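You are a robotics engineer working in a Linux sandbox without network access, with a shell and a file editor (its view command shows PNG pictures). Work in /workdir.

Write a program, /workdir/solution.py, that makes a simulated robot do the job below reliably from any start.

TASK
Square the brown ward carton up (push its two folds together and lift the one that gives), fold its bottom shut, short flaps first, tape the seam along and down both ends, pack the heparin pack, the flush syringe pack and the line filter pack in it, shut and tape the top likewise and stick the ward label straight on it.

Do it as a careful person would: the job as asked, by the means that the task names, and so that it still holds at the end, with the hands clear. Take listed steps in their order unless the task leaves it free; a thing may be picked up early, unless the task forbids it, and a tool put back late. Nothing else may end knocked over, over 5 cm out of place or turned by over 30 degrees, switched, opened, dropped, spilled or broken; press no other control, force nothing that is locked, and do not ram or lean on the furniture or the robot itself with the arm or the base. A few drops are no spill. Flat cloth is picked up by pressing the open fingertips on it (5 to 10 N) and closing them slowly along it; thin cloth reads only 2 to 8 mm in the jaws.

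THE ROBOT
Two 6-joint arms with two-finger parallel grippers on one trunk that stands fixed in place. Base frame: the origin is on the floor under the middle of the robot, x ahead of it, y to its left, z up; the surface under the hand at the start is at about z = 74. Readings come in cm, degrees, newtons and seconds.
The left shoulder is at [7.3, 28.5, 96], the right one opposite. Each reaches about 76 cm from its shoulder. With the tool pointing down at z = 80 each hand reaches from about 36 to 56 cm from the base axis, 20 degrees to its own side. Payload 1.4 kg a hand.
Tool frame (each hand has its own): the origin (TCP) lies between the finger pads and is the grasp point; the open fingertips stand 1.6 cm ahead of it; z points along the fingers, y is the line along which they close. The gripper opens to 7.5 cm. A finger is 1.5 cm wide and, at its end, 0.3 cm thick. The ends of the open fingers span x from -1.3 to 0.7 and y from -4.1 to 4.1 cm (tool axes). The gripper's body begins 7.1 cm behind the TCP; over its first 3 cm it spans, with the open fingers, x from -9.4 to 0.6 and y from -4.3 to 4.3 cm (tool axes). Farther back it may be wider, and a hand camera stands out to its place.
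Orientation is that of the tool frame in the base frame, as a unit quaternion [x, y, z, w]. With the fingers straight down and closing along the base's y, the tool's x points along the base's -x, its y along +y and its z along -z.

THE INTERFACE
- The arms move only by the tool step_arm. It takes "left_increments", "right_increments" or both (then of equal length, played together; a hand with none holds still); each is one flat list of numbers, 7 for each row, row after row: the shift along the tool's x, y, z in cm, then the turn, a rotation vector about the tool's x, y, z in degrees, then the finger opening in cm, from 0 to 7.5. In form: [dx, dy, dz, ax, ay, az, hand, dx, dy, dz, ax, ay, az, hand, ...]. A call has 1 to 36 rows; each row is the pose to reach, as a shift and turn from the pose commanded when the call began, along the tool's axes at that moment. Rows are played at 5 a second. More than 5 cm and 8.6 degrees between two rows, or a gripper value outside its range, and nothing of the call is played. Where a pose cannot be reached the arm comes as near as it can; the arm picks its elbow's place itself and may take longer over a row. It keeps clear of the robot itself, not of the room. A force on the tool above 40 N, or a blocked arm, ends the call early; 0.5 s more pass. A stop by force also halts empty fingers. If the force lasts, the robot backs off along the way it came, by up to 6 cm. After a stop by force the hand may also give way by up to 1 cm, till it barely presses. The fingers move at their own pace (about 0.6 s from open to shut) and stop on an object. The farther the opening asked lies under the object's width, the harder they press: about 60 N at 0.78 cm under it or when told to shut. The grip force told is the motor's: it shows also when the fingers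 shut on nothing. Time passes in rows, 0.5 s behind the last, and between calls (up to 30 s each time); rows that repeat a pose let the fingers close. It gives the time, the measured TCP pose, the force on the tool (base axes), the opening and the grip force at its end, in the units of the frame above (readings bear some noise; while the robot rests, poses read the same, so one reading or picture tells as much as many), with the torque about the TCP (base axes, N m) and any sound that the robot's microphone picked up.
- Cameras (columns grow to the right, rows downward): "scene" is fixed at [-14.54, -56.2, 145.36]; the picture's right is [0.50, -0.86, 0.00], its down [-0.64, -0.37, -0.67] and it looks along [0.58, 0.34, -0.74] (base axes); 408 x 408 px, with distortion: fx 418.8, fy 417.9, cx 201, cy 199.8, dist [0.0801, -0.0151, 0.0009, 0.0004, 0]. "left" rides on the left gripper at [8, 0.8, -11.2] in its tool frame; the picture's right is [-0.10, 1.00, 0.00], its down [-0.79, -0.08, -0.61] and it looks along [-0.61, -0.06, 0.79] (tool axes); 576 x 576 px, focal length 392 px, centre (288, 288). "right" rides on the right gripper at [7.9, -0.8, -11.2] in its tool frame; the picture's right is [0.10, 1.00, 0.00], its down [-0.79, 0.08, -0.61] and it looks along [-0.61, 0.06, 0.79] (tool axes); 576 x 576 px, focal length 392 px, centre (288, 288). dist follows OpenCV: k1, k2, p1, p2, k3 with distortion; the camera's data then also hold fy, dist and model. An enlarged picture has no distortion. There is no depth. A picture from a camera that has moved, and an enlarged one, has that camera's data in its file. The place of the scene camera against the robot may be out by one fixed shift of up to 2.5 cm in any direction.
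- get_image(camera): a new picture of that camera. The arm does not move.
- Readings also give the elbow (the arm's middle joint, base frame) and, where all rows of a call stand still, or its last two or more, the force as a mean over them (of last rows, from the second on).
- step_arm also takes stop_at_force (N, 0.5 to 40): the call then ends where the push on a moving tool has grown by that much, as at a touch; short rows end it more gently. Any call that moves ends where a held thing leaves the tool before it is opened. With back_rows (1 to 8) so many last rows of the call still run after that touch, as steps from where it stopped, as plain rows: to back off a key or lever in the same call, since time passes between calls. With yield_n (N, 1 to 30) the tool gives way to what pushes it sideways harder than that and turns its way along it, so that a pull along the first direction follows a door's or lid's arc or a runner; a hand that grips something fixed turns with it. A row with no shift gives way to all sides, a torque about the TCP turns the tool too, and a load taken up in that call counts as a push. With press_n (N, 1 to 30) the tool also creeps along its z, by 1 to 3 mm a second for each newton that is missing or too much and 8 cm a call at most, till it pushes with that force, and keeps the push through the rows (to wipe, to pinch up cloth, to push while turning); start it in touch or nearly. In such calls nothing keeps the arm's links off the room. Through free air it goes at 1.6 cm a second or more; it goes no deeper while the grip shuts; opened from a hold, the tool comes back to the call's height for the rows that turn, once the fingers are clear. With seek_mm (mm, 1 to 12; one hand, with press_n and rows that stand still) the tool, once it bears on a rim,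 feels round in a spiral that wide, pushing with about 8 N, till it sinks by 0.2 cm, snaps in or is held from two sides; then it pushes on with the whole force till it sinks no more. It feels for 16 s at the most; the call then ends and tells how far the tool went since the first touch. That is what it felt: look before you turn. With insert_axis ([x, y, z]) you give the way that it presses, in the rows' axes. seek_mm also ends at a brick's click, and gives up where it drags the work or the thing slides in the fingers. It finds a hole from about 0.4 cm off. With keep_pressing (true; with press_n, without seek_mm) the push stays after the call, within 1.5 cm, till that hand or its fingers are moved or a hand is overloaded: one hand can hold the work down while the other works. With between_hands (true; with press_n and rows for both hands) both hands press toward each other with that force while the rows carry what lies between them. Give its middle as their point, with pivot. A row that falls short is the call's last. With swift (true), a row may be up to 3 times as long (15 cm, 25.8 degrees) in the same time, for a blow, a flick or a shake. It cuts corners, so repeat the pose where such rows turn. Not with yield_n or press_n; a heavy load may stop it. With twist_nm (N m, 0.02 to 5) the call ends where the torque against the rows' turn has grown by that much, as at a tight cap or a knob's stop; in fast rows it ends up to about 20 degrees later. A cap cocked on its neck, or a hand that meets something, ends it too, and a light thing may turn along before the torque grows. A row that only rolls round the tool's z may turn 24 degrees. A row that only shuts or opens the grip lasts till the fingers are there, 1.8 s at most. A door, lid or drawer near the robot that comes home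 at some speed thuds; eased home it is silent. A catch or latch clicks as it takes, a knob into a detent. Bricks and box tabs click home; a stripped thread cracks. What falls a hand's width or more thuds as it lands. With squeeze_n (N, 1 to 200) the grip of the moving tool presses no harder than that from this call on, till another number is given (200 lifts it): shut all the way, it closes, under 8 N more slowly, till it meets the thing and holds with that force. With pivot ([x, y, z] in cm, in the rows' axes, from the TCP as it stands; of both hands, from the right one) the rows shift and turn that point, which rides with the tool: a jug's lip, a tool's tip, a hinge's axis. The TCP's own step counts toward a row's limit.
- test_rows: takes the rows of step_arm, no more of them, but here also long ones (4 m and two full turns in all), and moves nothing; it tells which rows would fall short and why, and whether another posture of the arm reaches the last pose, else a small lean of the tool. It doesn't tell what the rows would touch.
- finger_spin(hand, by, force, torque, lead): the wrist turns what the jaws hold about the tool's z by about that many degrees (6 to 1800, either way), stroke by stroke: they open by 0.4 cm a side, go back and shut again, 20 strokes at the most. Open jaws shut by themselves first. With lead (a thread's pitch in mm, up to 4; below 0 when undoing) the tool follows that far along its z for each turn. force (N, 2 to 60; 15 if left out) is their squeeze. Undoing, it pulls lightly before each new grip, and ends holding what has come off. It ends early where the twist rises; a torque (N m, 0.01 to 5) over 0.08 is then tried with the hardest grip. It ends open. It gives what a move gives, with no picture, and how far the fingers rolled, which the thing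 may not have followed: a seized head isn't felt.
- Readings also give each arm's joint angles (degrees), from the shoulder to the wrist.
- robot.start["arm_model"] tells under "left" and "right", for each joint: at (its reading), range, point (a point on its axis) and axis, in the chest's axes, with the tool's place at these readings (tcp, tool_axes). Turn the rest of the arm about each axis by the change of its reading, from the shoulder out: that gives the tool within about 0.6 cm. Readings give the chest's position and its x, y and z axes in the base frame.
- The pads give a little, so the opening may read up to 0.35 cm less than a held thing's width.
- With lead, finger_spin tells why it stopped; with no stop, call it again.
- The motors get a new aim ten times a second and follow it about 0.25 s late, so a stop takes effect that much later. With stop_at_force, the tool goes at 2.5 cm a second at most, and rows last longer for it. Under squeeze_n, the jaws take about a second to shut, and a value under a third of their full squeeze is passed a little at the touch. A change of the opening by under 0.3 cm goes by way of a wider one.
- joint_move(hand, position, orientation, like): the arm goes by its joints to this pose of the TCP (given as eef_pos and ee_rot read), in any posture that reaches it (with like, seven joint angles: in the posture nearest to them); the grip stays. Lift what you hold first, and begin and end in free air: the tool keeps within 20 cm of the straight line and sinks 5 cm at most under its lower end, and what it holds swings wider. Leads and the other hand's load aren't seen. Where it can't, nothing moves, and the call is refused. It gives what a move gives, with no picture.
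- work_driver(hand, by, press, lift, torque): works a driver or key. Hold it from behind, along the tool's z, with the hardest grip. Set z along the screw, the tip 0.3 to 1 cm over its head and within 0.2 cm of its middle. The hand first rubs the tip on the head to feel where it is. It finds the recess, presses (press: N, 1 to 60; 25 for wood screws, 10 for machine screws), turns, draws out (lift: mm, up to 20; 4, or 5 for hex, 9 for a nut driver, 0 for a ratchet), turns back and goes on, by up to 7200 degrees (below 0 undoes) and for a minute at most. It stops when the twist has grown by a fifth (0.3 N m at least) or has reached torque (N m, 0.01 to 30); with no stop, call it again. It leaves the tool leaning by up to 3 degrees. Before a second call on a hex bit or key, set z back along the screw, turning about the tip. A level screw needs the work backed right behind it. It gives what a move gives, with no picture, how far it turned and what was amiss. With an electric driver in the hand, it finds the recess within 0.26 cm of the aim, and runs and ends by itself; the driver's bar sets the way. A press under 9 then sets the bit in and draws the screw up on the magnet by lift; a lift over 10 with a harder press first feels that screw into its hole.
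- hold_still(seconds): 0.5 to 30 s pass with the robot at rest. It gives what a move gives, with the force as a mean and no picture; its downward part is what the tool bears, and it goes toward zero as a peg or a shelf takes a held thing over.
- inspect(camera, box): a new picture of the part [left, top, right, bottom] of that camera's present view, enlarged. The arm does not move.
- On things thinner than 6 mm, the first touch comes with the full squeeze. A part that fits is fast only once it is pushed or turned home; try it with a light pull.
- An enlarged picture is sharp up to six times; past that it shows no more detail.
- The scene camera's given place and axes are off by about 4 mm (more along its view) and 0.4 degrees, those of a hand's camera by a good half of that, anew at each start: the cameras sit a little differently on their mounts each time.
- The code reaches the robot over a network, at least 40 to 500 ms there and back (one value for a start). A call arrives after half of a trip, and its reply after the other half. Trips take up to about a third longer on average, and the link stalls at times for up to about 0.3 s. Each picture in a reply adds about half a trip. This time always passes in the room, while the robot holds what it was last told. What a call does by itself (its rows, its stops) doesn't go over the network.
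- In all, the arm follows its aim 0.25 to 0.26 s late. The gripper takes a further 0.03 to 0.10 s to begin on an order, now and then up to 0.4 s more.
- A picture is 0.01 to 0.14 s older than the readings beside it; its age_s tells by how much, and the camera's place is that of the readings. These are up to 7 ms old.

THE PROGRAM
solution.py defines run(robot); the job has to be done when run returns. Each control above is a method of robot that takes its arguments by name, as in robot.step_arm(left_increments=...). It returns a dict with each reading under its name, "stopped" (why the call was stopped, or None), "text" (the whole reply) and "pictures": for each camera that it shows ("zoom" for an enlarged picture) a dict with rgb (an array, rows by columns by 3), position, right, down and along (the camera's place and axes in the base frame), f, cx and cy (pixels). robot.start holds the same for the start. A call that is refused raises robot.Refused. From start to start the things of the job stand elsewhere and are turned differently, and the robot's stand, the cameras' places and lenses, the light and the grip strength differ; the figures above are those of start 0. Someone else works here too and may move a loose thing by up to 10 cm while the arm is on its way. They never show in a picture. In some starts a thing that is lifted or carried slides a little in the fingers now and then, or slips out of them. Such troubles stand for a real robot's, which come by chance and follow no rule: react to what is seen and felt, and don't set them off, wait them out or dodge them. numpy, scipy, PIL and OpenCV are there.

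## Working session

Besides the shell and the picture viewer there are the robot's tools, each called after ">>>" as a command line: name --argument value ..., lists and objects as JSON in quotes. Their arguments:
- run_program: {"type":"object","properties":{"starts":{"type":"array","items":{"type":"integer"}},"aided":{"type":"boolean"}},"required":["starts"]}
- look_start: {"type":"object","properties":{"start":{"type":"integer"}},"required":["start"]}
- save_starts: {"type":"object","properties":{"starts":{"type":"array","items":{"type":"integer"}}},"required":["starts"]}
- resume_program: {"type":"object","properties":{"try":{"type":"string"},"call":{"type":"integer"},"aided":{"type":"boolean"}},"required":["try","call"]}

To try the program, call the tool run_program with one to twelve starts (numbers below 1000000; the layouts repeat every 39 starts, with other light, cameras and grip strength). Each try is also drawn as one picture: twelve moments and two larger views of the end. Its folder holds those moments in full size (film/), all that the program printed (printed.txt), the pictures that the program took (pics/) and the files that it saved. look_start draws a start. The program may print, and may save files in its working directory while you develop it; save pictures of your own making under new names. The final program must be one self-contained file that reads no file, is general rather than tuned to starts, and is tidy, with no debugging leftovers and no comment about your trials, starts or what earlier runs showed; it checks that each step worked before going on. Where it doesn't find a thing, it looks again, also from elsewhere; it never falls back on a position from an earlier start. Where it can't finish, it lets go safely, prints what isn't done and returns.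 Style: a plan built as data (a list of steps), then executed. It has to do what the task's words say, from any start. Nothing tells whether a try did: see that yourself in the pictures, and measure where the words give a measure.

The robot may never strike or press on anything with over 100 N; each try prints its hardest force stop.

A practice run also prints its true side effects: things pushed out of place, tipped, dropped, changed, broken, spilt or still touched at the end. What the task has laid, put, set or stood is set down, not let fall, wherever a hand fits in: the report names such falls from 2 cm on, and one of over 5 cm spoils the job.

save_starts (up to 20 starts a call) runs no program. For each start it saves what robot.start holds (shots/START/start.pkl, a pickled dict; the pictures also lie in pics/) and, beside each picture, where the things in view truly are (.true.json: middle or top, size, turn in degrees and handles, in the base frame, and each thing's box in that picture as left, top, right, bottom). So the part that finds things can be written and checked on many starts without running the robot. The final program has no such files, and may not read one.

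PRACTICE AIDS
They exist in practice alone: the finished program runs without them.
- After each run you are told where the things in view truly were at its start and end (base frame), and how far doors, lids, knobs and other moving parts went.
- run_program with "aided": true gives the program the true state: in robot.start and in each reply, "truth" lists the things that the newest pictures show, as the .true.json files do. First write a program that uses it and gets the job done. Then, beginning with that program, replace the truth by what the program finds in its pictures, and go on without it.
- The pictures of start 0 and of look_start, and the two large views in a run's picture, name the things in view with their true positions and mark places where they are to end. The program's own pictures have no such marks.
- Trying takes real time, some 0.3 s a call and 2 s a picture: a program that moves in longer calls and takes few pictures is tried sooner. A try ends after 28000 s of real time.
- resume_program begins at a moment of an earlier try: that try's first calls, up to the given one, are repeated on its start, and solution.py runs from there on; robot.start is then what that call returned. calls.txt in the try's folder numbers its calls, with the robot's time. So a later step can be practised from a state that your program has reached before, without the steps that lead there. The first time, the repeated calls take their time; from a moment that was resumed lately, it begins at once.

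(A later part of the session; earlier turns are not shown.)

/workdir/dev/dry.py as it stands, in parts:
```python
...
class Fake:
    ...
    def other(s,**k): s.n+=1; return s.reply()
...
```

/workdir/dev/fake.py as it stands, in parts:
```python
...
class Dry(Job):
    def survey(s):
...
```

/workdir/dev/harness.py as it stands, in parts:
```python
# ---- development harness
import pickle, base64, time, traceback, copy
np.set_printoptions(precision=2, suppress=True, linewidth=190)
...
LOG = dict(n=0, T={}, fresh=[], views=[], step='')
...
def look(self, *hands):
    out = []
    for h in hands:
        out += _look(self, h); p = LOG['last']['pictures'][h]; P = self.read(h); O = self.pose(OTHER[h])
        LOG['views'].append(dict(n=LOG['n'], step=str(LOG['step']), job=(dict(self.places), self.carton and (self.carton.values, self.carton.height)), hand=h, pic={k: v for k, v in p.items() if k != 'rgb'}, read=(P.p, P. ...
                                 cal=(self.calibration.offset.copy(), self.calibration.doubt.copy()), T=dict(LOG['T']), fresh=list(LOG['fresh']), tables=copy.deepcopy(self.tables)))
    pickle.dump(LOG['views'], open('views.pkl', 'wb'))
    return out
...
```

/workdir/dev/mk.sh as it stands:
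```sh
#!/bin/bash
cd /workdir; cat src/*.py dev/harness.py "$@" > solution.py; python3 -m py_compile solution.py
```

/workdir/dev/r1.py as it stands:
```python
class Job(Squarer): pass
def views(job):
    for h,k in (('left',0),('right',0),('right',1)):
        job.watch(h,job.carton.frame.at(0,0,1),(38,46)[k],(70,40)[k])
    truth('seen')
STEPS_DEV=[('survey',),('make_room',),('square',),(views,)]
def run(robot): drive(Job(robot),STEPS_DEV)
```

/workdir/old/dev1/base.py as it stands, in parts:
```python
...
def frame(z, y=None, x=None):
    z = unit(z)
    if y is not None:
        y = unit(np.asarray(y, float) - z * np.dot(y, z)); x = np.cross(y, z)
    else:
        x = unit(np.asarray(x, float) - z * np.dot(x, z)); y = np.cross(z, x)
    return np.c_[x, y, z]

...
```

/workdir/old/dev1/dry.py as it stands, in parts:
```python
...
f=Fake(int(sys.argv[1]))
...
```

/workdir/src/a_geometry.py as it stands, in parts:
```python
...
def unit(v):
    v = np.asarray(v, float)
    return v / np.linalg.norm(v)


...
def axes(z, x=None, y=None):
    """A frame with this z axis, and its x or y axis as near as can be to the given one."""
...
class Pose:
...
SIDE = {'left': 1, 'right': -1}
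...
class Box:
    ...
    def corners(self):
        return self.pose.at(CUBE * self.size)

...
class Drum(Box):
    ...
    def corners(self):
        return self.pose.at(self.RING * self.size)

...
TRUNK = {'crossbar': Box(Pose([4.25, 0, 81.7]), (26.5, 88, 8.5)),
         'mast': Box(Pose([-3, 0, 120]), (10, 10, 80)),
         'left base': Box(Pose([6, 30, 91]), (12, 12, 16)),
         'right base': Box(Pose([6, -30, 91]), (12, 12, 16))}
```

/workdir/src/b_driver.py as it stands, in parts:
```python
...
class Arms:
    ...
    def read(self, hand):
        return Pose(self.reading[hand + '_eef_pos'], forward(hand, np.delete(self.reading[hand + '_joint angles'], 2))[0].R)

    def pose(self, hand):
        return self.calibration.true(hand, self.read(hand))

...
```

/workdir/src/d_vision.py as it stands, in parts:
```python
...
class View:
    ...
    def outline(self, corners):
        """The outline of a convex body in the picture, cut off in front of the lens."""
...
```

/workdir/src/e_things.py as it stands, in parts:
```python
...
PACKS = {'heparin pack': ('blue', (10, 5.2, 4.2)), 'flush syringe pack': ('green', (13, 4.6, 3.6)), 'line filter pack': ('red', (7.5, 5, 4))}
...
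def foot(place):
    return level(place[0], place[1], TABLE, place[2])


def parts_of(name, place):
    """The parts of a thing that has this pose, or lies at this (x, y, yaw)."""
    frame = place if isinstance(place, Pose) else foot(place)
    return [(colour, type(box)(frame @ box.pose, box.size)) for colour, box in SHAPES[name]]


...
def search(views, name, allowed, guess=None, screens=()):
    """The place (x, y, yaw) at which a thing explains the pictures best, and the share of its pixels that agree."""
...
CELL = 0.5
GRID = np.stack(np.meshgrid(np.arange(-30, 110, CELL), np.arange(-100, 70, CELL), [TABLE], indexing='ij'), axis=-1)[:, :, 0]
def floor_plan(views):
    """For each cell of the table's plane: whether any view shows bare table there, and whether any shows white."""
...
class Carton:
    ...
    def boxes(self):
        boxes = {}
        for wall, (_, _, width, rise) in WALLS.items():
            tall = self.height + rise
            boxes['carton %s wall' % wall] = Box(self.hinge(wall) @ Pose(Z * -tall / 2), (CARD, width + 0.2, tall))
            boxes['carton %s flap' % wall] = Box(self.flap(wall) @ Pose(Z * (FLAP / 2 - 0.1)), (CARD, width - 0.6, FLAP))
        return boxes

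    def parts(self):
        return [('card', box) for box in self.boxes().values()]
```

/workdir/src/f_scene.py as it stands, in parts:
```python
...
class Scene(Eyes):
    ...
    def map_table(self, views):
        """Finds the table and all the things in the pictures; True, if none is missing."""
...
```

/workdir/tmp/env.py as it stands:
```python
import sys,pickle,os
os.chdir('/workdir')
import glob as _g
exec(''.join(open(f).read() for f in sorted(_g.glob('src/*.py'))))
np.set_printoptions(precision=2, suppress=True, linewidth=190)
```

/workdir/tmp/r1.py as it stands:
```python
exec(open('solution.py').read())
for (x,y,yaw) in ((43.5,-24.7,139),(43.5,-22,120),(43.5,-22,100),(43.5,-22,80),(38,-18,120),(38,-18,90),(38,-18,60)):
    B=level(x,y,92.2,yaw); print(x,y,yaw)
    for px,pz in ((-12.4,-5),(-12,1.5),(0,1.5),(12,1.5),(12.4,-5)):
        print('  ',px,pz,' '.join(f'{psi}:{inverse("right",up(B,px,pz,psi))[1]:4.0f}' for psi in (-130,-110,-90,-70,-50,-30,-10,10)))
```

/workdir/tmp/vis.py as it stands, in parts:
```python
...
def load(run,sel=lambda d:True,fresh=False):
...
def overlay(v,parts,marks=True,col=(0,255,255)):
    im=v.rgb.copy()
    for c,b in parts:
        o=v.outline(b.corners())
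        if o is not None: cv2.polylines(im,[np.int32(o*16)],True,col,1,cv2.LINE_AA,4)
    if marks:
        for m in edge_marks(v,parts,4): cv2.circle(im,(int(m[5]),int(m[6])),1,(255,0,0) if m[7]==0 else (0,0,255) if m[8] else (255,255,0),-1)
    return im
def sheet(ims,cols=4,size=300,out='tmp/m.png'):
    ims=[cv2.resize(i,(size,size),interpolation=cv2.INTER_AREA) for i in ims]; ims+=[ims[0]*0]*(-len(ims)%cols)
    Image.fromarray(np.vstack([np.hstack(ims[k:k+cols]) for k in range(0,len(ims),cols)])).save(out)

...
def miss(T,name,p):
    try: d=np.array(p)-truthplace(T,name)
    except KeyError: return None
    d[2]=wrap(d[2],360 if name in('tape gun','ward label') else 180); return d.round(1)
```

>>> run_program --starts '[22,7,17]' --aided true

```text
start 22: the program crashed; ended at 23 s after 16 calls; force stops 0; side effects: none; picture: runs/054_start22/film.png
truly, at the start (base frame, cm): brown ward carton middle [51.3, -27.7, 74.2], turned -133.0 degrees; heparin pack middle [60.4, -4.8, 76.1], turned -135.0 degrees; brown ward carton inside top [47.9, -24.5, 81.8], turned -133.0 degrees; flush syringe pack middle [67.6, -9.9, 75.8], turned -116.0 degrees; line filter pack middle [73.7, -28.7, 76.0], turned 63.0 degrees; ward label middle [79.2, -13.8, 81.5], turned -128.0 degrees; brown ward carton back bottom flap middle [34.4, -32.4, 75.1], turned to 0.0 degrees (shut 90.0, open 0.0); brown ward carton back wall middle [41.1, -38.7, 75.1], turned to 178.0 degrees (shut 90.0, open 0.0); brown ward carton front bottom flap middle [44.6, -21.5, 74.2], turned to 0.0 degrees (shut 90.0, open 0.0); brown ward carton left bottom flap middle [47.3, -19.2, 74.8], turned to 0.0 degrees (shut 90.0, open 0.0); red tape gun middle [26.2, -54.9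, 76.9], turned -41.0 degrees; brown ward carton back top flap middle [47.7, -44.9, 75.1], turned to 0.0 degrees (shut 90.0, open 0.0); brown ward carton left wall middle [53.7, -25.2, 74.8], turned to 2.0 degrees (shut 90.0, open 0.0); brown ward carton front top flap middle [58.0, -34.0, 74.2], turned to 0.0 degrees (shut 90.0, open 0.0); brown ward carton left top flap middle [60.1, -31.1, 74.8], turned to 0.0 degrees (shut 90.0, open 0.0)
truly, at the end (base frame, cm): heparin pack middle [60.4, -4.8, 76.1], turned -135.0 degrees; brown ward carton inside top [47.9, -24.5, 81.8], turned -133.0 degrees; flush syringe pack middle [67.6, -9.9, 75.8], turned -116.0 degrees; line filter pack middle [73.7, -28.7, 76.0], turned 63.0 degrees; ward label middle [79.2, -13.8, 81.5], turned -128.0 degrees; red tape gun middle [26.2, -54.9, 76.9], turned -41.0 degrees; red band vial middle [3.3, -64.1, 77.5], turned -145.0 degrees; brown ward carton right bottom flap middle [32.3, -35.3, 74.4], turned to -0.0 degrees (shut 90.0, open 0.0); yellow band vial middle [8.8, -69.6, 77.5], turned -105.0 degrees; brown ward carton right wall middle [38.7, -41.2, 74.4], turned to 2.0 degrees (shut 90.0, open 0.0); brown ward carton back bottom flap middle [34.4, -32.4, 75.1], turned to 0.0 degrees (shut 90.0, open 0.0); brown ward carton back wall middle [41.1, -38.7, 75.1], turned to 178.0 degrees (shut 90.0, open 0.0); blue band vial middle [14.4, -75.2, 77.5], turned -165.0 degrees; brown ward carton right top flap middle [45.1, -47.2, 74.4], turned to -0.0 degrees (shut 90.0, open 0.0); brown ward carton back top flap middle [47.7, -44.9, 75.1], turned to 0.0 degrees (shut 90.0, open 0.0); green band vial middle [19.9, -80.7, 77.5], turned -125.0 degrees
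truly, parts that move: brown ward carton back bottom flap turns from 90 (shut) to 0 (open) degrees: 0 at the start, 0 to 0 on the way, 0 at the end; brown ward carton back wall turns from 90 (shut) to 0 (open) degrees: 178 at the start, 178 to 178 on the way, 178 at the end; brown ward carton front bottom flap turns from 90 (shut) to 0 (open) degrees: 0 at the start, 0 to 0 on the way, 0 at the end; brown ward carton left bottom flap turns from 90 (shut) to 0 (open) degrees: 0 at the start, 0 to 0 on the way, 0 at the end; brown ward carton back top flap turns from 90 (shut) to 0 (open) degrees: 0 at the start, 0 to 0 on the way, 0 at the end; brown ward carton left wall turns from 90 (shut) to 0 (open) degrees: 2 at the start, 2 to 2 on the way, 2 at the end; brown ward carton front top flap turns from 90 (shut) to 0 (open) degrees: 0 at the start, 0 to 0 on the way, 0 at the end; brown ward carton left top flap turns from 90 (shut) to 0 (open) degrees: 0 at the start, 0 to 0 on the way, 0 at the end
Traceback (most recent call last):
  File "solution.py", line 1462, in run
    def run(robot): drive(Job(robot),STEPS_DEV)
                    ~~~~~^^^^^^^^^^^^^^^^^^^^^^
  File "solution.py", line 1453, in drive
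    try: getattr(job, name)(*args) if isinstance(name, str) else name(job, *args)
         ~~~~~~~~~~~~~~~~~~^^^^^^^
  File "solution.py", line 1067, in survey
    while not self.map_table(views):
              ~~~~~~~~~~~~~~^^^^^^^
  File "solution.py", line 1084, in map_table
    views = [copy(view) for view in views]
             ~~~~^^^^^^
TypeError: 'module' object is not callable. Did you mean: 'copy.copy(...)'?

start 7: the program crashed; ended at 18 s after 16 calls; force stops 0; side effects: none; picture: runs/054_start7/film.png
truly, at the start (base frame, cm): brown ward carton middle [30.2, -31.4, 74.2], turned -132.0 degrees; heparin pack middle [60.5, -10.8, 76.1], turned -15.0 degrees; brown ward carton inside top [26.7, -28.2, 81.8], turned -132.0 degrees; flush syringe pack middle [50.9, -22.1, 75.8], turned -130.0 degrees; line filter pack middle [44.8, -9.8, 76.0], turned -125.0 degrees; ward label middle [64.2, -26.0, 81.5], turned -162.0 degrees; brown ward carton left wall middle [32.5, -28.8, 74.8], turned to 2.0 degrees (shut 90.0, open 0.0); brown ward carton left bottom flap middle [26.0, -22.9, 74.8], turned to 0.0 degrees (shut 90.0, open 0.0); brown ward carton front bottom flap middle [23.4, -25.3, 74.2], turned to 0.0 degrees (shut 90.0, open 0.0); brown ward carton left top flap middle [39.1, -34.6, 74.8], turned to 0.0 degrees (shut 90.0, open 0.0); brown ward carton back wall middle [20.2, -42.6, 75.1], turned to 178.0 degrees (shut 90.0, open 0.0); brown ward carton front top flap middle [37.0, -37.5, 74.2], turned to 0.0 degrees (shut 90.0, open 0.0); brown ward carton back bottom flap middle [13.4, -36.5, 75.1], turned to 0.0 degrees (shut 90.0, open 0.0); brown ward carton back top flap middle [27.0, -48.6, 75.1], turned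 to 0.0 degrees (shut 90.0, open 0.0); red tape gun middle [5.8, -60.4, 76.9], turned -23.0 degrees; carton leaflet middle [47.6, -65.7, 87.3], turned -125.0 degrees
truly, at the end (base frame, cm): heparin pack middle [60.5, -10.8, 76.1], turned -15.0 degrees; brown ward carton inside top [26.7, -28.2, 81.8], turned -132.0 degrees; flush syringe pack middle [50.9, -22.1, 75.8], turned -130.0 degrees; line filter pack middle [44.8, -9.8, 76.0], turned -125.0 degrees; ward label middle [64.2, -26.0, 81.5], turned -162.0 degrees; brown ward carton back wall middle [20.2, -42.6, 75.1], turned to 178.0 degrees (shut 90.0, open 0.0); brown ward carton back top flap middle [27.0, -48.6, 75.1], turned to 0.0 degrees (shut 90.0, open 0.0); red tape gun middle [5.8, -60.4, 76.9], turned -23.0 degrees; brown ward carton back bottom flap middle [13.4, -36.5, 75.1], turned to 0.0 degrees (shut 90.0, open 0.0); brown ward carton front top flap middle [37.0, -37.5, 74.2], turned to 0.0 degrees (shut 90.0, open 0.0); brown ward carton left top flap middle [39.1, -34.6, 74.8], turned to 0.0 degrees (shut 90.0, open 0.0); brown ward carton left wall middle [32.5, -28.8, 74.8], turned to 2.0 degrees (shut 90.0, open 0.0); carton leaflet middle [47.6, -65.7, 87.3], turned -125.0 degrees; brown ward carton front bottom flap middle [23.4, -25.3, 74.2], turned to 0.0 degrees (shut 90.0, open 0.0); brown ward carton left bottom flap middle [26.0, -22.9, 74.8], turned to 0.0 degrees (shut 90.0, open 0.0)
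truly, parts that move: brown ward carton left wall turns from 90 (shut) to 0 (open) degrees: 2 at the start, 2 to 2 on the way, 2 at the end; brown ward carton left bottom flap turns from 90 (shut) to 0 (open) degrees: 0 at the start, 0 to 0 on the way, 0 at the end; brown ward carton front bottom flap turns from 90 (shut) to 0 (open) degrees: 0 at the start, 0 to 0 on the way, 0 at the end; brown ward carton left top flap turns from 90 (shut) to 0 (open) degrees: 0 at the start, 0 to 0 on the way, 0 at the end; brown ward carton back wall turns from 90 (shut) to 0 (open) degrees: 178 at the start, 178 to 178 on the way, 178 at the end; brown ward carton front top flap turns from 90 (shut) to 0 (open) degrees: 0 at the start, 0 to 0 on the way, 0 at the end; brown ward carton back bottom flap turns from 90 (shut) to 0 (open) degrees: 0 at the start, 0 to 0 on the way, 0 at the end; brown ward carton back top flap turns from 90 (shut) to 0 (open) degrees: 0 at the start, 0 to 0 on the way, 0 at the end
Traceback (most recent call last):
  File "solution.py", line 1462, in run
    def run(robot): drive(Job(robot),STEPS_DEV)
                    ~~~~~^^^^^^^^^^^^^^^^^^^^^^
  File "solution.py", line 1453, in drive
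    try: getattr(job, name)(*args) if isinstance(name, str) else name(job, *args)
         ~~~~~~~~~~~~~~~~~~^^^^^^^
  File "solution.py", line 1067, in survey
    while not self.map_table(views):
              ~~~~~~~~~~~~~~^^^^^^^
  File "solution.py", line 1084, in map_table
    views = [copy(view) for view in views]
             ~~~~^^^^^^
TypeError: 'module' object is not callable. Did you mean: 'copy.copy(...)'?

start 17: the program crashed; ended at 21 s after 16 calls; force stops 0; side effects: none; picture: runs/054_start17/film.png
truly, at the start (base frame, cm): brown ward carton middle [34.1, -1.3, 74.2], turned -68.0 degrees; heparin pack middle [37.8, 22.0, 76.1], turned 161.0 degrees; brown ward carton inside top [29.7, -3.1, 81.8], turned -68.0 degrees; flush syringe pack middle [27.5, 35.1, 75.8], turned -78.0 degrees; line filter pack middle [54.4, 13.0, 76.0], turned 29.0 degrees; ward label middle [54.5, 33.3, 81.5], turned -71.0 degrees; brown ward carton left bottom flap middle [24.6, -1.3, 74.8], turned to 0.0 degrees (shut 90.0, open 0.0); brown ward carton front bottom flap middle [25.6, -4.7, 74.2], turned to 0.0 degrees (shut 90.0, open 0.0); brown ward carton left wall middle [32.8, 1.9, 74.8], turned to 2.0 degrees (shut 90.0, open 0.0); brown ward carton back bottom flap middle [31.1, -18.6, 75.1], turned to 0.0 degrees (shut 90.0, open 0.0); brown ward carton left top flap middle [40.9, 5.2, 74.8], turned to 0.0 degrees (shut 90.0, open 0.0); brown ward carton front top flap middle [42.5, 2.1, 74.2], turned to 0.0 degrees (shut 90.0, open 0.0); brown ward carton back wall middle [39.6, -15.3, 75.1], turned to 178.0 degrees (shut 90.0, open 0.0); brown ward carton back top flap middle [48.1, -11.9, 75.1], turned to 0.0 degrees (shut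 90.0, open 0.0); label feeder middle [57.0, 34.1, 77.7], turned -71.0 degrees; red tape gun middle [40.3, -38.9, 76.9], turned -11.0 degrees
truly, at the end (base frame, cm): brown ward carton middle [34.1, -1.3, 74.2], turned -68.0 degrees; heparin pack middle [37.8, 22.0, 76.1], turned 161.0 degrees; brown ward carton inside top [29.7, -3.1, 81.8], turned -68.0 degrees; flush syringe pack middle [27.5, 35.1, 75.8], turned -78.0 degrees; line filter pack middle [54.4, 13.0, 76.0], turned 29.0 degrees; ward label middle [54.5, 33.3, 81.5], turned -71.0 degrees; red band vial middle [27.7, -58.0, 77.5], turned -100.0 degrees; brown ward carton left bottom flap middle [24.6, -1.3, 74.8], turned to 0.0 degrees (shut 90.0, open 0.0); brown ward carton left wall middle [32.8, 1.9, 74.8], turned to 2.0 degrees (shut 90.0, open 0.0); brown ward carton front bottom flap middle [25.6, -4.7, 74.2], turned to 0.0 degrees (shut 90.0, open 0.0); yellow band vial middle [35.5, -58.0, 77.5], turned -60.0 degrees; green vial adapter middle [28.2, -68.5, 75.7], turned 90.0 degrees; brown ward carton left top flap middle [40.9, 5.2, 74.8], turned to 0.0 degrees (shut 90.0, open 0.0); blue band vial middle [43.3, -58.0, 77.5], turned -120.0 degrees; brown ward carton front top flap middle [42.5, 2.1, 74.2], turned to 0.0 degrees (shut 90.0, open 0.0); red tape gun middle [40.3, -38.9, 76.9], turned -11.0 degrees
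truly, parts that move: brown ward carton left bottom flap turns from 90 (shut) to 0 (open) degrees: 0 at the start, 0 to 0 on the way, 0 at the end; brown ward carton front bottom flap turns from 90 (shut) to 0 (open) degrees: 0 at the start, 0 to 0 on the way, 0 at the end; brown ward carton left wall turns from 90 (shut) to 0 (open) degrees: 2 at the start, 2 to 2 on the way, 2 at the end; brown ward carton back bottom flap turns from 90 (shut) to 0 (open) degrees: 0 at the start, 0 to 0 on the way, 0 at the end; brown ward carton left top flap turns from 90 (shut) to 0 (open) degrees: 0 at the start, 0 to 0 on the way, 0 at the end; brown ward carton front top flap turns from 90 (shut) to 0 (open) degrees: 0 at the start, 0 to 0 on the way, 0 at the end; brown ward carton back wall turns from 90 (shut) to 0 (open) degrees: 178 at the start, 178 to 178 on the way, 178 at the end; brown ward carton back top flap turns from 90 (shut) to 0 (open) degrees: 0 at the start, 0 to 0 on the way, 0 at the end
Traceback (most recent call last):
  File "solution.py", line 1462, in run
    def run(robot): drive(Job(robot),STEPS_DEV)
                    ~~~~~^^^^^^^^^^^^^^^^^^^^^^
  File "solution.py", line 1453, in drive
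    try: getattr(job, name)(*args) if isinstance(name, str) else name(job, *args)
         ~~~~~~~~~~~~~~~~~~^^^^^^^
  File "solution.py", line 1067, in survey
    while not self.map_table(views):
              ~~~~~~~~~~~~~~^^^^^^^
  File "solution.py", line 1084, in map_table
    views = [copy(view) for view in views]
             ~~~~^^^^^^
TypeError: 'module' object is not callable. Did you mean: 'copy.copy(...)'?
```

```bash
cd /workdir && sed -i 's/import pickle, base64, time, traceback, copy/import pickle, base64, time, traceback\nfrom copy import deepcopy/; s/copy.deepcopy/deepcopy/' dev/harness.py && cat >> dev/fake.py <<'E'
INK=dict(table=(112,135,118),card=(170,125,80),tape=(190,120,40),red=(185,55,50),white=(215,208,200),dark=(35,38,42),pack=(215,208,200),green=(40,140,90),blue=(50,90,180))
def render(f,hand):
    s=SIDE[hand]; C=f.P[hand]@Pose([8,.8*s,-11.2],axes(unit([-.61,-.06*s,.79]),x=unit([-.10*s,1,0])))
    v=object.__new__(View); v.eye=C; v.focal=392.; v.centre=np.array([288.,288]); W=f.world; D=W.desk
    im=np.zeros((576,576,3),np.uint8); im[:]=(60,45,35)
    def draw(b,ink):
        o=v.outline(b.corners())
        if o is not None: cv2.fillConvexPoly(im,np.int32(np.clip(o,-2e4,2e4)*16),ink,cv2.LINE_AA,4)
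    draw(Box(D.frame@Pose([(D.front+D.back)/2,D.left-80,-.05]),(D.back-D.front,160,.1)),INK['table'])
    for b in D.boxes.values(): draw(b,INK['white']) if b is not D.boxes['leaflet'] else draw(Box(b.pose@Pose([-8,0,4]),(.1,42,28)),INK['white'])
    J=f.job; places=J.places if J.desk and len(J.places)>=1 and 'other work' in J.things and LOG['step']!='survey' else W.places; parts=[]
    for n,p in places.items():
        parts+=[(q,0) for q in parts_of(n,p)]
        if n in PACKS: z=PACKS[n][1]; parts.append(((PACKS[n][0],Box(foot(p)@Pose([0,1.5,z[2]]),(z[0],1.5,.02))),-6))
    if J.carton: parts+=[(q,0) for q in J.carton.parts()]
    if hasattr(J,'extra_parts'): parts+=[(q,-30) for q in J.extra_parts()]
    parts+=[(('dark',b),0) for b in TRUNK.values()]
    for k,((c,b),bias) in enumerate(sorted(parts,key=lambda q:-np.linalg.norm(q[0][1].pose.p-C.p)-q[1]+3*q[0][1].pose.p[2]*(q[0][0]!='card'))): draw(b,tuple(int(x*(1-.06*(k%3))) for x in INK[c]))
    return dict(rgb=im,position=C.p,right=C.R[:,0],down=C.R[:,1],along=C.R[:,2],f=392.,cx=288.,cy=288.)
if '-r' in sys.argv:
    sys.argv.remove('-r'); Truthful=Dry
    class Dry(Job):
        touch=Truthful.touch; grip=Truthful.grip
    def get_image(f,camera):
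        if not hasattr(f,'world'):
            f.world=Truthful(f); f.world.truth=f.job.truth; f.world.rest=lambda *a:0; f.world.survey()
        r=f.other(); r['pictures']={camera:render(f,camera)}; return r
    Fake.get_image=get_image
E
dev/mk.sh dev/r1.py; timeout 550 python3 dev/dry.py -r -v 7
```

```text
== 0 survey #16 15s 
   site [ 39.5 -24.  108. ] bench [ 27.09 -36.78] 16 True
   slide line filter pack left [44.47 -9.7 ] [48.97 -5.2 ] 0 room 6.6
   slide flush syringe pack right [ 50.14 -21.47] [38.14 -1.97] 0 room 2.4
   site [ 39.5 -24.  108. ] bench [ 35.34 -36.5 ] 41 True
   slide flat carton right [ 25.34 -36.5 ] [ 35.34 -36.5 ] -8 room 3.7
   site [ 39.5 -24.  108. ] bench [ 35.43 -36.39] 41 False
== 1 make_room #39 8s 
== 2 square #67 2s 
7 [ 39.5 -24.  108. ] 73 26s 0  
```

>>> run_program --starts '[22,7,17]' --aided true

```text
start 22: the program ran to its end; ended at 280 s after 141 calls; force stops 0; side effects: none; picture: runs/055_start22/film.png
truly, at the start (base frame, cm): brown ward carton middle [51.3, -27.7, 74.2], turned -133.0 degrees; heparin pack middle [60.4, -4.8, 76.1], turned -135.0 degrees; brown ward carton inside top [47.9, -24.5, 81.8], turned -133.0 degrees; flush syringe pack middle [67.6, -9.9, 75.8], turned -116.0 degrees; line filter pack middle [73.7, -28.7, 76.0], turned 63.0 degrees; ward label middle [79.2, -13.8, 81.5], turned -128.0 degrees; brown ward carton back bottom flap middle [34.4, -32.4, 75.1], turned to 0.0 degrees (shut 90.0, open 0.0); brown ward carton back wall middle [41.1, -38.7, 75.1], turned to 178.0 degrees (shut 90.0, open 0.0); brown ward carton front bottom flap middle [44.6, -21.5, 74.2], turned to 0.0 degrees (shut 90.0, open 0.0); brown ward carton left bottom flap middle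 [47.3, -19.2, 74.8], turned to 0.0 degrees (shut 90.0, open 0.0); red tape gun middle [26.2, -54.9, 76.9], turned -41.0 degrees; brown ward carton back top flap middle [47.7, -44.9, 75.1], turned to 0.0 degrees (shut 90.0, open 0.0); brown ward carton left wall middle [53.7, -25.2, 74.8], turned to 2.0 degrees (shut 90.0, open 0.0); brown ward carton front top flap middle [58.0, -34.0, 74.2], turned to 0.0 degrees (shut 90.0, open 0.0); brown ward carton left top flap middle [60.1, -31.1, 74.8], turned to 0.0 degrees (shut 90.0, open 0.0)
truly, at the end (base frame, cm): brown ward carton middle [40.8, -26.8, 86.9], turned -57.0 degrees; heparin pack middle [60.4, -4.8, 76.1], turned -135.0 degrees; brown ward carton inside top [47.3, -22.7, 91.6], turned -57.0 degrees; flush syringe pack middle [67.6, -9.9, 75.8], turned -116.0 degrees; line filter pack middle [73.7, -28.7, 76.0], turned 63.0 degrees; ward label middle [79.2, -13.8, 81.5], turned -128.0 degrees; brown ward carton left bottom flap middle [41.4, -13.3, 95.5], turned to -16.9 degrees (shut 90.0, open 0.0); brown ward carton front bottom flap middle [40.8, -26.8, 96.0], turned to 0.0 degrees (shut 90.0, open 0.0); brown ward carton left wall middle [41.8, -14.4, 86.9], turned to 80.2 degrees (shut 90.0, open 0.0); brown ward carton back bottom flap middle [54.9, -20.7, 96.0], turned to 0.4 degrees (shut 90.0, open 0.0); brown ward carton back wall middle [54.9, -20.7, 86.9], turned to 99.8 degrees (shut 90.0, open 0.0); brown ward carton right bottom flap middle [53.9, -33.2, 95.6], turned to -0.0 degrees (shut 90.0, open 0.0); brown ward carton front top flap middle [40.9, -26.8, 77.8], turned to 1.5 degrees (shut 90.0, open 0.0); brown ward carton right wall middle [53.9, -33.2, 86.9], turned to 80.2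 degrees (shut 90.0, open 0.0); brown ward carton back top flap middle [55.0, -20.7, 77.8], turned to -0.6 degrees (shut 90.0, open 0.0); red tape gun middle [26.1, -55.0, 76.9], turned -41.0 degrees
truly, parts that move: brown ward carton back bottom flap turns from 90 (shut) to 0 (open) degrees: 0 at the start, -4.5 to 0.5 on the way, 0.4 at the end; brown ward carton back wall turns from 90 (shut) to 0 (open) degrees: 178 at the start, 45 to 178 on the way, 99.8 at the end; brown ward carton front bottom flap turns from 90 (shut) to 0 (open) degrees: 0 at the start, -0.1 to 8.8 on the way, 0 at the end; brown ward carton left bottom flap turns from 90 (shut) to 0 (open) degrees: 0 at the start, -43.7 to 0.2 on the way, -16.9 at the end; brown ward carton back top flap turns from 90 (shut) to 0 (open) degrees: 0 at the start, -1.6 to 0 on the way, -0.6 at the end; brown ward carton left wall turns from 90 (shut) to 0 (open) degrees: 2 at the start, 2 to 135 on the way, 80.2 at the end; brown ward carton front top flap turns from 90 (shut) to 0 (open) degrees: 0 at the start, 0 to 15.2 on the way, 1.5 at the end; brown ward carton left top flap turns from 90 (shut) to 0 (open) degrees: 0 at the start, -1.5 to 0 on the way, -1 at the end
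== 0 survey #16 48s fla[-0.4 -0.5 -0.3] tap[-0.5 -0.5  0.6] war[-0.  -0.9  0.6] hep[ 0.1 -0.4 -1.4] flu[ -2.6   2.9 -65.6] lin[-0.4 -0.6  0.8]
   site [ 44.  -25.5 108. ] bench [ 45.76 -33.74] 47 False
== 1 make_room #16 3s 
#32 hooked floor 0.33 [ 7.1  12.93  0.07] [51.3, -27.7, 74.6] -133.0 2 lw=2 rw=2
#36 pinched 1.46 l[55.9, -26.9, 75.3] r[39.3, -41.3, 74.2] b[41.9, -39.0, 75.0] [53.2, -29.2, 74.6] -139.0 2 bbf=-4 btf=-1 fbf=9 ftf=1 lbf=-8 lw=2 rtf=2 rw=2
   site [ 44.  -25.5 108. ] bench [ 44.79 -33.48] 40 True
   slide flat carton right [ 46.79 -35.48] [ 44.79 -33.48] 0 room 8.7
   site [ 44.  -25.5 108. ] bench [ 45.66 -33.6 ] 40 False
#70 hooked floor -0.01 [ 6.93 12.26  0.46] [51.8, -28.0, 74.2] -139.0 0 btf=-1 ftf=1 ltf=-1 lw=2 rw=2
#74 pinched 0.64 l[56.7, -27.4, 74.8] r[37.8, -38.7, 74.4] b[40.8, -36.9, 75.1] [53.7, -29.2, 74.2] -149.0 0 btf=-1 ftf=2 lbf=-18 ltf=-1 lw=2 rw=2
   site [ 44.  -25.5 108. ] bench [ 44.78 -33.89] 29 True
   slide flat carton right [ 46.78 -33.89] [ 44.78 -33.89] 0 room 7.7
   site [ 44.  -25.5 108. ] bench [ 45.6  -33.55] 31 False
#109 hooked floor -0.11 [ 7.02 12.    0.57] [52.3, -29.0, 74.2] -148.0 0 btf=-1 ftf=1 lbf=-4 ltf=-1 lw=2 rw=2
#113 pinched 0.27 l[57.1, -29.4, 74.8] r[36.6, -37.6, 74.4] b[39.9, -36.3, 75.1] [53.8, -30.7, 74.2] -158.0 0 btf=-1 ftf=1 lbf=-43 ltf=-1 lw=2 rw=2
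#118 aloft [ 54.65  -9.71 102.35] [ 42.76 -23.89 102.35] l[53.4, -11.9, 99.7] b[39.0, -23.4, 100.4] [50.3, -13.8, 98.4] -143.0 19 btf=-1 ftf=1 lbf=-17 ltf=-1 lw=7
#122 rolled 90 l[48.7, -16.3, 95.5] r[31.2, -30.0, 93.9] b[40.0, -23.3, 102.4] [39.9, -23.0, 87.0] -142.0 4 btf=-1 ftf=1 lbf=-2 ltf=-1 lw=94 rtf=1 rw=94
#124 rolled 135 l[47.6, -18.6, 97.0] r[34.1, -36.2, 96.2] b[43.9, -23.4, 102.3] [37.8, -31.4, 90.9] -127.0 3 btf=-1 ftf=1 lbf=-6 lw=135 rtf=1 rw=135
#126 rolled 75 l[50.7, -14.5, 96.3] r[38.8, -27.9, 83.1] b[43.6, -22.5, 97.2] [45.9, -19.9, 82.2] -132.0 37 btf=-1 lbf=-15 ltf=-1 lw=114 rtf=1 rw=114
#130 hanging [ 40.6  -15.04  86.6 ] [ 47.4  -35.96  86.6 ] l[42.3, -10.0, 90.9] b[53.4, -17.5, 92.2] [39.5, -23.3, 89.2] -68.0 79 btf=-1 ftf=1 lbf=-27 ltf=-1 lw=91
#132 down l[42.7, -16.1, 87.3] b[55.4, -22.8, 88.2] [41.3, -28.6, 86.4] -59.0 83 btf=-1 ftf=15 lbf=-32 ltf=-1 lw=81
#135 stands l[41.8, -14.4, 86.9] b[54.9, -20.7, 86.9] [40.8, -26.8, 86.9] -57.0 90 btf=-1 lbf=-17 ltf=-1 lw=80
== 2 square #135 234s 
#141 seen [40.8, -26.8, 86.9] -57.0 90 btf=-1 lbf=-17 lw=80 rw=80

start 7: the program ran to its end; ended at 312 s after 198 calls; force stops 0; side effects: none; picture: runs/055_start7/film.png
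truly, at the start (base frame, cm): brown ward carton middle [30.2, -31.4, 74.2], turned -132.0 degrees; heparin pack middle [60.5, -10.8, 76.1], turned -15.0 degrees; brown ward carton inside top [26.7, -28.2, 81.8], turned -132.0 degrees; flush syringe pack middle [50.9, -22.1, 75.8], turned -130.0 degrees; line filter pack middle [44.8, -9.8, 76.0], turned -125.0 degrees; ward label middle [64.2, -26.0, 81.5], turned -162.0 degrees; brown ward carton left wall middle [32.5, -28.8, 74.8], turned to 2.0 degrees (shut 90.0, open 0.0); brown ward carton left bottom flap middle [26.0, -22.9, 74.8], turned to 0.0 degrees (shut 90.0, open 0.0); brown ward carton front bottom flap middle [23.4, -25.3, 74.2], turned to 0.0 degrees (shut 90.0, open 0.0); brown ward carton left top flap middle [39.1, -34.6, 74.8], turned to 0.0 degrees (shut 90.0, open 0.0); brown ward carton back wall middle [20.2, -42.6, 75.1], turned to 178.0 degrees (shut 90.0, open 0.0); brown ward carton front top flap middle [37.0, -37.5, 74.2], turned to 0.0 degrees (shut 90.0, open 0.0); brown ward carton back bottom flap middle [13.4, -36.5, 75.1], turned to 0.0 degrees (shut 90.0, open 0.0); brown ward carton back top flap middle [27.0, -48.6, 75.1], turned to 0.0 degrees (shut 90.0, open 0.0); red tape gun middle [5.8, -60.4, 76.9], turned -23.0 degrees; carton leaflet middle [47.6, -65.7, 87.3], turned -125.0 degrees
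truly, at the end (base frame, cm): brown ward carton middle [42.9, -35.6, 74.2], turned -163.0 degrees; heparin pack middle [60.5, -10.8, 76.1], turned -15.0 degrees; brown ward carton inside top [41.5, -31.1, 81.8], turned -163.0 degrees; flush syringe pack middle [53.2, -3.7, 75.8], turned -130.0 degrees; line filter pack middle [43.3, -4.0, 76.0], turned -125.0 degrees; ward label middle [64.2, -26.0, 81.5], turned -162.0 degrees; brown ward carton back wall middle [28.6, -40.1, 75.1], turned to 178.0 degrees (shut 90.0, open 0.0); brown ward carton back top flap middle [31.4, -48.8, 75.2], turned to -1.3 degrees (shut 90.0, open 0.0); brown ward carton front bottom flap middle [40.2, -26.9, 74.2], turned to 0.2 degrees (shut 90.0, open 0.0); brown ward carton left bottom flap middle [43.6, -26.2, 74.9], turned to -0.7 degrees (shut 90.0, open 0.0); brown ward carton front top flap middle [45.7, -44.3, 74.3], turned to 1.3 degrees (shut 90.0, open 0.0); brown ward carton back bottom flap middle [25.9, -31.4, 75.1], turned to 0.5 degrees (shut 90.0, open 0.0); brown ward carton left wall middle [46.3, -34.5, 74.8], turned to 2.0 degrees (shut 90.0, open 0.0); brown ward carton left top flap middle [48.9, -42.9, 74.9], turned to -1.1 degrees (shut 90.0, open 0.0); carton leaflet middle [48.6, -69.3, 87.3], turned -132.0 degrees; label feeder middle [65.0, -28.5, 77.7], turned -162.0 degrees
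truly, parts that move: brown ward carton left wall turns from 90 (shut) to 0 (open) degrees: 2 at the start, 1.9 to 2 on the way, 2 at the end; brown ward carton left bottom flap turns from 90 (shut) to 0 (open) degrees: 0 at the start, -8.9 to 0 on the way, -0.7 at the end; brown ward carton front bottom flap turns from 90 (shut) to 0 (open) degrees: 0 at the start, -0.1 to 8.6 on the way, 0.2 at the end; brown ward carton left top flap turns from 90 (shut) to 0 (open) degrees: 0 at the start, -2.7 to 0.3 on the way, -1.1 at the end; brown ward carton back wall turns from 90 (shut) to 0 (open) degrees: 178 at the start, 178 to 178 on the way, 178 at the end; brown ward carton front top flap turns from 90 (shut) to 0 (open) degrees: 0 at the start, 0 to 3.3 on the way, 1.3 at the end; brown ward carton back bottom flap turns from 90 (shut) to 0 (open) degrees: 0 at the start, -4.4 to 0.5 on the way, 0.5 at the end; brown ward carton back top flap turns from 90 (shut) to 0 (open) degrees: 0 at the start, -3.1 to 0 on the way, -1.3 at the end
== 0 survey #16 48s fla[0.3 0.5 1.5] tap[0.5 0.1 2.1] war[-0.   1.1  2. ] hep[-0.1  1.1  0.7] flu[0.2 1.  0.4] lin[-0.2  0.9  0.5]
   site [ 41. -24. 108.] bench [ 27.52 -36.53] 18 True
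   slide line filter pack left [44.65 -8.95] [43.15 -2.95] 0 room 7.7
   slide flush syringe pack right [ 51.53 -21.94] [53.03 -2.44] 0 room 4.4
   site [ 41. -24. 108.] bench [ 37.22 -36.87] 48 True
   slide flat carton right [ 25.22 -36.87] [ 37.22 -36.87] 0 room 4.2
   site [ 41. -24. 108.] bench [ 36.98 -37.36] 49 False
== 1 make_room #55 62s 
#69 hooked floor 0.51 [ 7.04 12.4   0.21] [42.1, -32.8, 74.4] -134.0 1 lw=2
#73 pinched 0.03 l[46.4, -31.7, 75.1] b[32.2, -43.5, 75.0] [43.8, -33.9, 74.4] -140.0 1 btf=-1 ftf=1 lbf=-1 ltf=-1 lw=2
   site [ 41. -24. 108.] bench [ 38.06 -38.67] 41 False
#94 hooked floor 0.37 [ 7.1  12.52  0.12] [43.7, -33.9, 74.6] -141.0 2 btf=-1 ftf=1 lbf=-1 ltf=-1 lw=2
#98 pinched 1.44 l[48.4, -33.6, 75.5] b[32.9, -43.8, 75.1] [45.4, -35.5, 74.7] -147.0 2 bbf=-4 btf=-1 fbf=8 ftf=2 lbf=-7 ltf=-1 lw=2
   site [ 41. -24. 108.] bench [ 35.24 -37.81] 34 True
   slide flat carton right [ 39.24 -39.81] [ 35.24 -37.81] 0 room 5.4
   site [ 41. -24. 108.] bench [ 36.15 -38.15] 35 False
#133 hooked floor 0.31 [ 7.17 12.39  0.16] [42.5, -34.5, 74.6] -146.0 2 btf=-1 ftf=1 ltf=-1 lw=2
#137 pinched 0.0 l[46.9, -34.3, 75.3] b[30.7, -43.2, 74.9] [43.8, -35.9, 74.6] -151.0 2 btf=-1 fbf=1 ftf=1 lbf=-1 ltf=-1 lw=2
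#154 hooked floor 0.16 [ 7.04 12.27  0.26] [43.9, -36.0, 74.6] -152.0 2 btf=-1 ftf=1 lbf=-1 ltf=-1 lw=2
#158 pinched 1.49 l[48.4, -36.4, 75.4] b[31.4, -43.7, 75.0] [45.2, -37.8, 74.6] -157.0 2 bbf=-4 btf=-1 fbf=9 ftf=2 lbf=-8 ltf=-1 lw=2
   site [ 41. -24. 108.] bench [ 34.26 -36.13] 26 True
   slide flat carton right [ 38.26 -40.13] [ 34.26 -36.13] 0 room 4.9
   site [ 41. -24. 108.] bench [ 35.09 -36.54] 24 False
#192 hooked floor 0.08 [ 7.02 12.03  0.62] [42.1, -34.1, 74.2] -156.0 0 btf=-1 ftf=1 ltf=-1 lw=2
#196 pinched 0.0 l[46.3, -34.5, 74.8] b[28.6, -40.1, 75.1] [42.9, -35.6, 74.2] -162.0 0 btf=-1 ftf=1 lbf=-1 ltf=-1 lw=2
TROUBLE 198 square the flap of the flat carton could not be pinched ['square:1360']

start 17: the program ran to its end; ended at 82 s after 28 calls; force stops 0; side effects: none; picture: runs/055_start17/film.png
truly, at the start (base frame, cm): brown ward carton middle [34.1, -1.3, 74.2], turned -68.0 degrees; heparin pack middle [37.8, 22.0, 76.1], turned 161.0 degrees; brown ward carton inside top [29.7, -3.1, 81.8], turned -68.0 degrees; flush syringe pack middle [27.5, 35.1, 75.8], turned -78.0 degrees; line filter pack middle [54.4, 13.0, 76.0], turned 29.0 degrees; ward label middle [54.5, 33.3, 81.5], turned -71.0 degrees; brown ward carton left bottom flap middle [24.6, -1.3, 74.8], turned to 0.0 degrees (shut 90.0, open 0.0); brown ward carton front bottom flap middle [25.6, -4.7, 74.2], turned to 0.0 degrees (shut 90.0, open 0.0); brown ward carton left wall middle [32.8, 1.9, 74.8], turned to 2.0 degrees (shut 90.0, open 0.0); brown ward carton back bottom flap middle [31.1, -18.6, 75.1], turned to 0.0 degrees (shut 90.0, open 0.0); brown ward carton left top flap middle [40.9, 5.2, 74.8], turned to 0.0 degrees (shut 90.0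, open 0.0); brown ward carton front top flap middle [42.5, 2.1, 74.2], turned to 0.0 degrees (shut 90.0, open 0.0); brown ward carton back wall middle [39.6, -15.3, 75.1], turned to 178.0 degrees (shut 90.0, open 0.0); brown ward carton back top flap middle [48.1, -11.9, 75.1], turned to 0.0 degrees (shut 90.0, open 0.0); label feeder middle [57.0, 34.1, 77.7], turned -71.0 degrees; red tape gun middle [40.3, -38.9, 76.9], turned -11.0 degrees
truly, at the end (base frame, cm): heparin pack middle [37.8, 22.0, 76.1], turned 161.0 degrees; flush syringe pack middle [27.5, 35.1, 75.8], turned -78.0 degrees; line filter pack middle [54.4, 13.0, 76.0], turned 29.0 degrees; ward label middle [54.5, 33.3, 81.5], turned -71.0 degrees; red tape gun middle [40.3, -38.9, 76.9], turned -11.0 degrees; brown ward carton left top flap middle [40.9, 5.2, 74.8], turned to 0.0 degrees (shut 90.0, open 0.0); brown ward carton left wall middle [32.8, 1.9, 74.8], turned to 2.0 degrees (shut 90.0, open 0.0); brown ward carton front top flap middle [42.5, 2.1, 74.2], turned to 0.0 degrees (shut 90.0, open 0.0); brown ward carton back wall middle [39.6, -15.3, 75.1], turned to 178.0 degrees (shut 90.0, open 0.0); brown ward carton back top flap middle [48.1, -11.9, 75.1], turned to 0.0 degrees (shut 90.0, open 0.0); brown ward carton back bottom flap middle [31.1, -18.6, 75.1], turned to 0.0 degrees (shut 90.0, open 0.0); carton leaflet middle [72.2, -14.1, 87.3], turned -95.0 degrees; blue band vial middle [43.3, -58.0, 77.5], turned -120.0 degrees; green band vial middle [51.1, -58.0, 77.5], turned -80.0 degrees; yellow band vial middle [35.5, -58.0, 77.5], turned -60.0 degrees
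truly, parts that move: brown ward carton left bottom flap turns from 90 (shut) to 0 (open) degrees: 0 at the start, 0 to 0 on the way, 0 at the end; brown ward carton front bottom flap turns from 90 (shut) to 0 (open) degrees: 0 at the start, 0 to 0 on the way, 0 at the end; brown ward carton left wall turns from 90 (shut) to 0 (open) degrees: 2 at the start, 2 to 2 on the way, 2 at the end; brown ward carton back bottom flap turns from 90 (shut) to 0 (open) degrees: 0 at the start, 0 to 0 on the way, 0 at the end; brown ward carton left top flap turns from 90 (shut) to 0 (open) degrees: 0 at the start, 0 to 0 on the way, 0 at the end; brown ward carton front top flap turns from 90 (shut) to 0 (open) degrees: 0 at the start, 0 to 0 on the way, 0 at the end; brown ward carton back wall turns from 90 (shut) to 0 (open) degrees: 178 at the start, 178 to 178 on the way, 178 at the end; brown ward carton back top flap turns from 90 (shut) to 0 (open) degrees: 0 at the start, 0 to 0 on the way, 0 at the end
TROUBLE 28 survey could not find: tape gun, ward label, heparin pack, flush syringe pack, line filter pack ['survey:1070']
```

```bash
cd /workdir && ls runs | tail -3 && cat > tmp/sv2.py <<'E'
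exec(open('/workdir/tmp/vis.py').read())
class Off(Scene):
    def __init__(s,cal): s.places,s.desk,s.carton,s.things,s.calibration={},None,None,{},cal
    def take_stock(s,h): pass
run=sys.argv[1]
V=load(run,lambda d:d['step'] in('','survey'),fresh=True); T=V[-1].T; b=Off(V[0].cal)
print(b.map_table(V),len(V)); D=b.desk; print(np.round([D.yaw,D.front,D.back,D.left]),D.boxes['leaflet'].pose.p[:2],*[f'{n[:3]}{miss(T,n,p)}' for n,p in b.places.items()])
for n in sys.argv[2].split(','):
    r=search(V,n,lambda p:True); print(n,r,r and miss(T,n,r[0]))
bare,white=floor_plan(V); im=np.dstack([white*255,bare*160+white*255,white*255]).astype(np.uint8)
for c,bx in [q for n,p in b.places.items() for q in parts_of(n,p)]+[(0,bx) for bx in D.boxes.values()]:
    o=cv2.convexHull(np.float32((bx.corners()[:,1::-1]-GRID[0,0,1::-1])/CELL)); cv2.polylines(im,[np.int32(o)],True,(255,0,0),1)
sheet([im[::-1,::-1].copy()]+[overlay(v,[q for n,p in b.places.items() for q in parts_of(n,p)],False) for v in V[:11]],4,300,sys.argv[3])
E
python3 tmp/sv2.py runs/055_start17 "tape gun" tmp/m.png; python3 tmp/sv2.py runs/055_start22 "flush syringe pack" tmp/m2.png
```

```text
055_start17
055_start22
055_start7
False 14
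[ 1. 17. 89. 44.] [ 74.39 -13.47] fla[0.4 0.3 1.5]
tape gun None None
True 8
[-44.  36.  99.  59.] [ 69.2  -64.24] fla[-0.4 -0.5 -0.3] tap[-0.5 -0.5  0.6] war[-0.  -0.9  0.6] hep[ 0.1 -0.4 -1.4] flu[ -2.6   2.9 -65.6] lin[-0.4 -0.6  0.8]
flush syringe pack (array([64.15, -6.92,  0.  ]), np.float32(0.918223)) [ -3.4   3.  -64. ]
```

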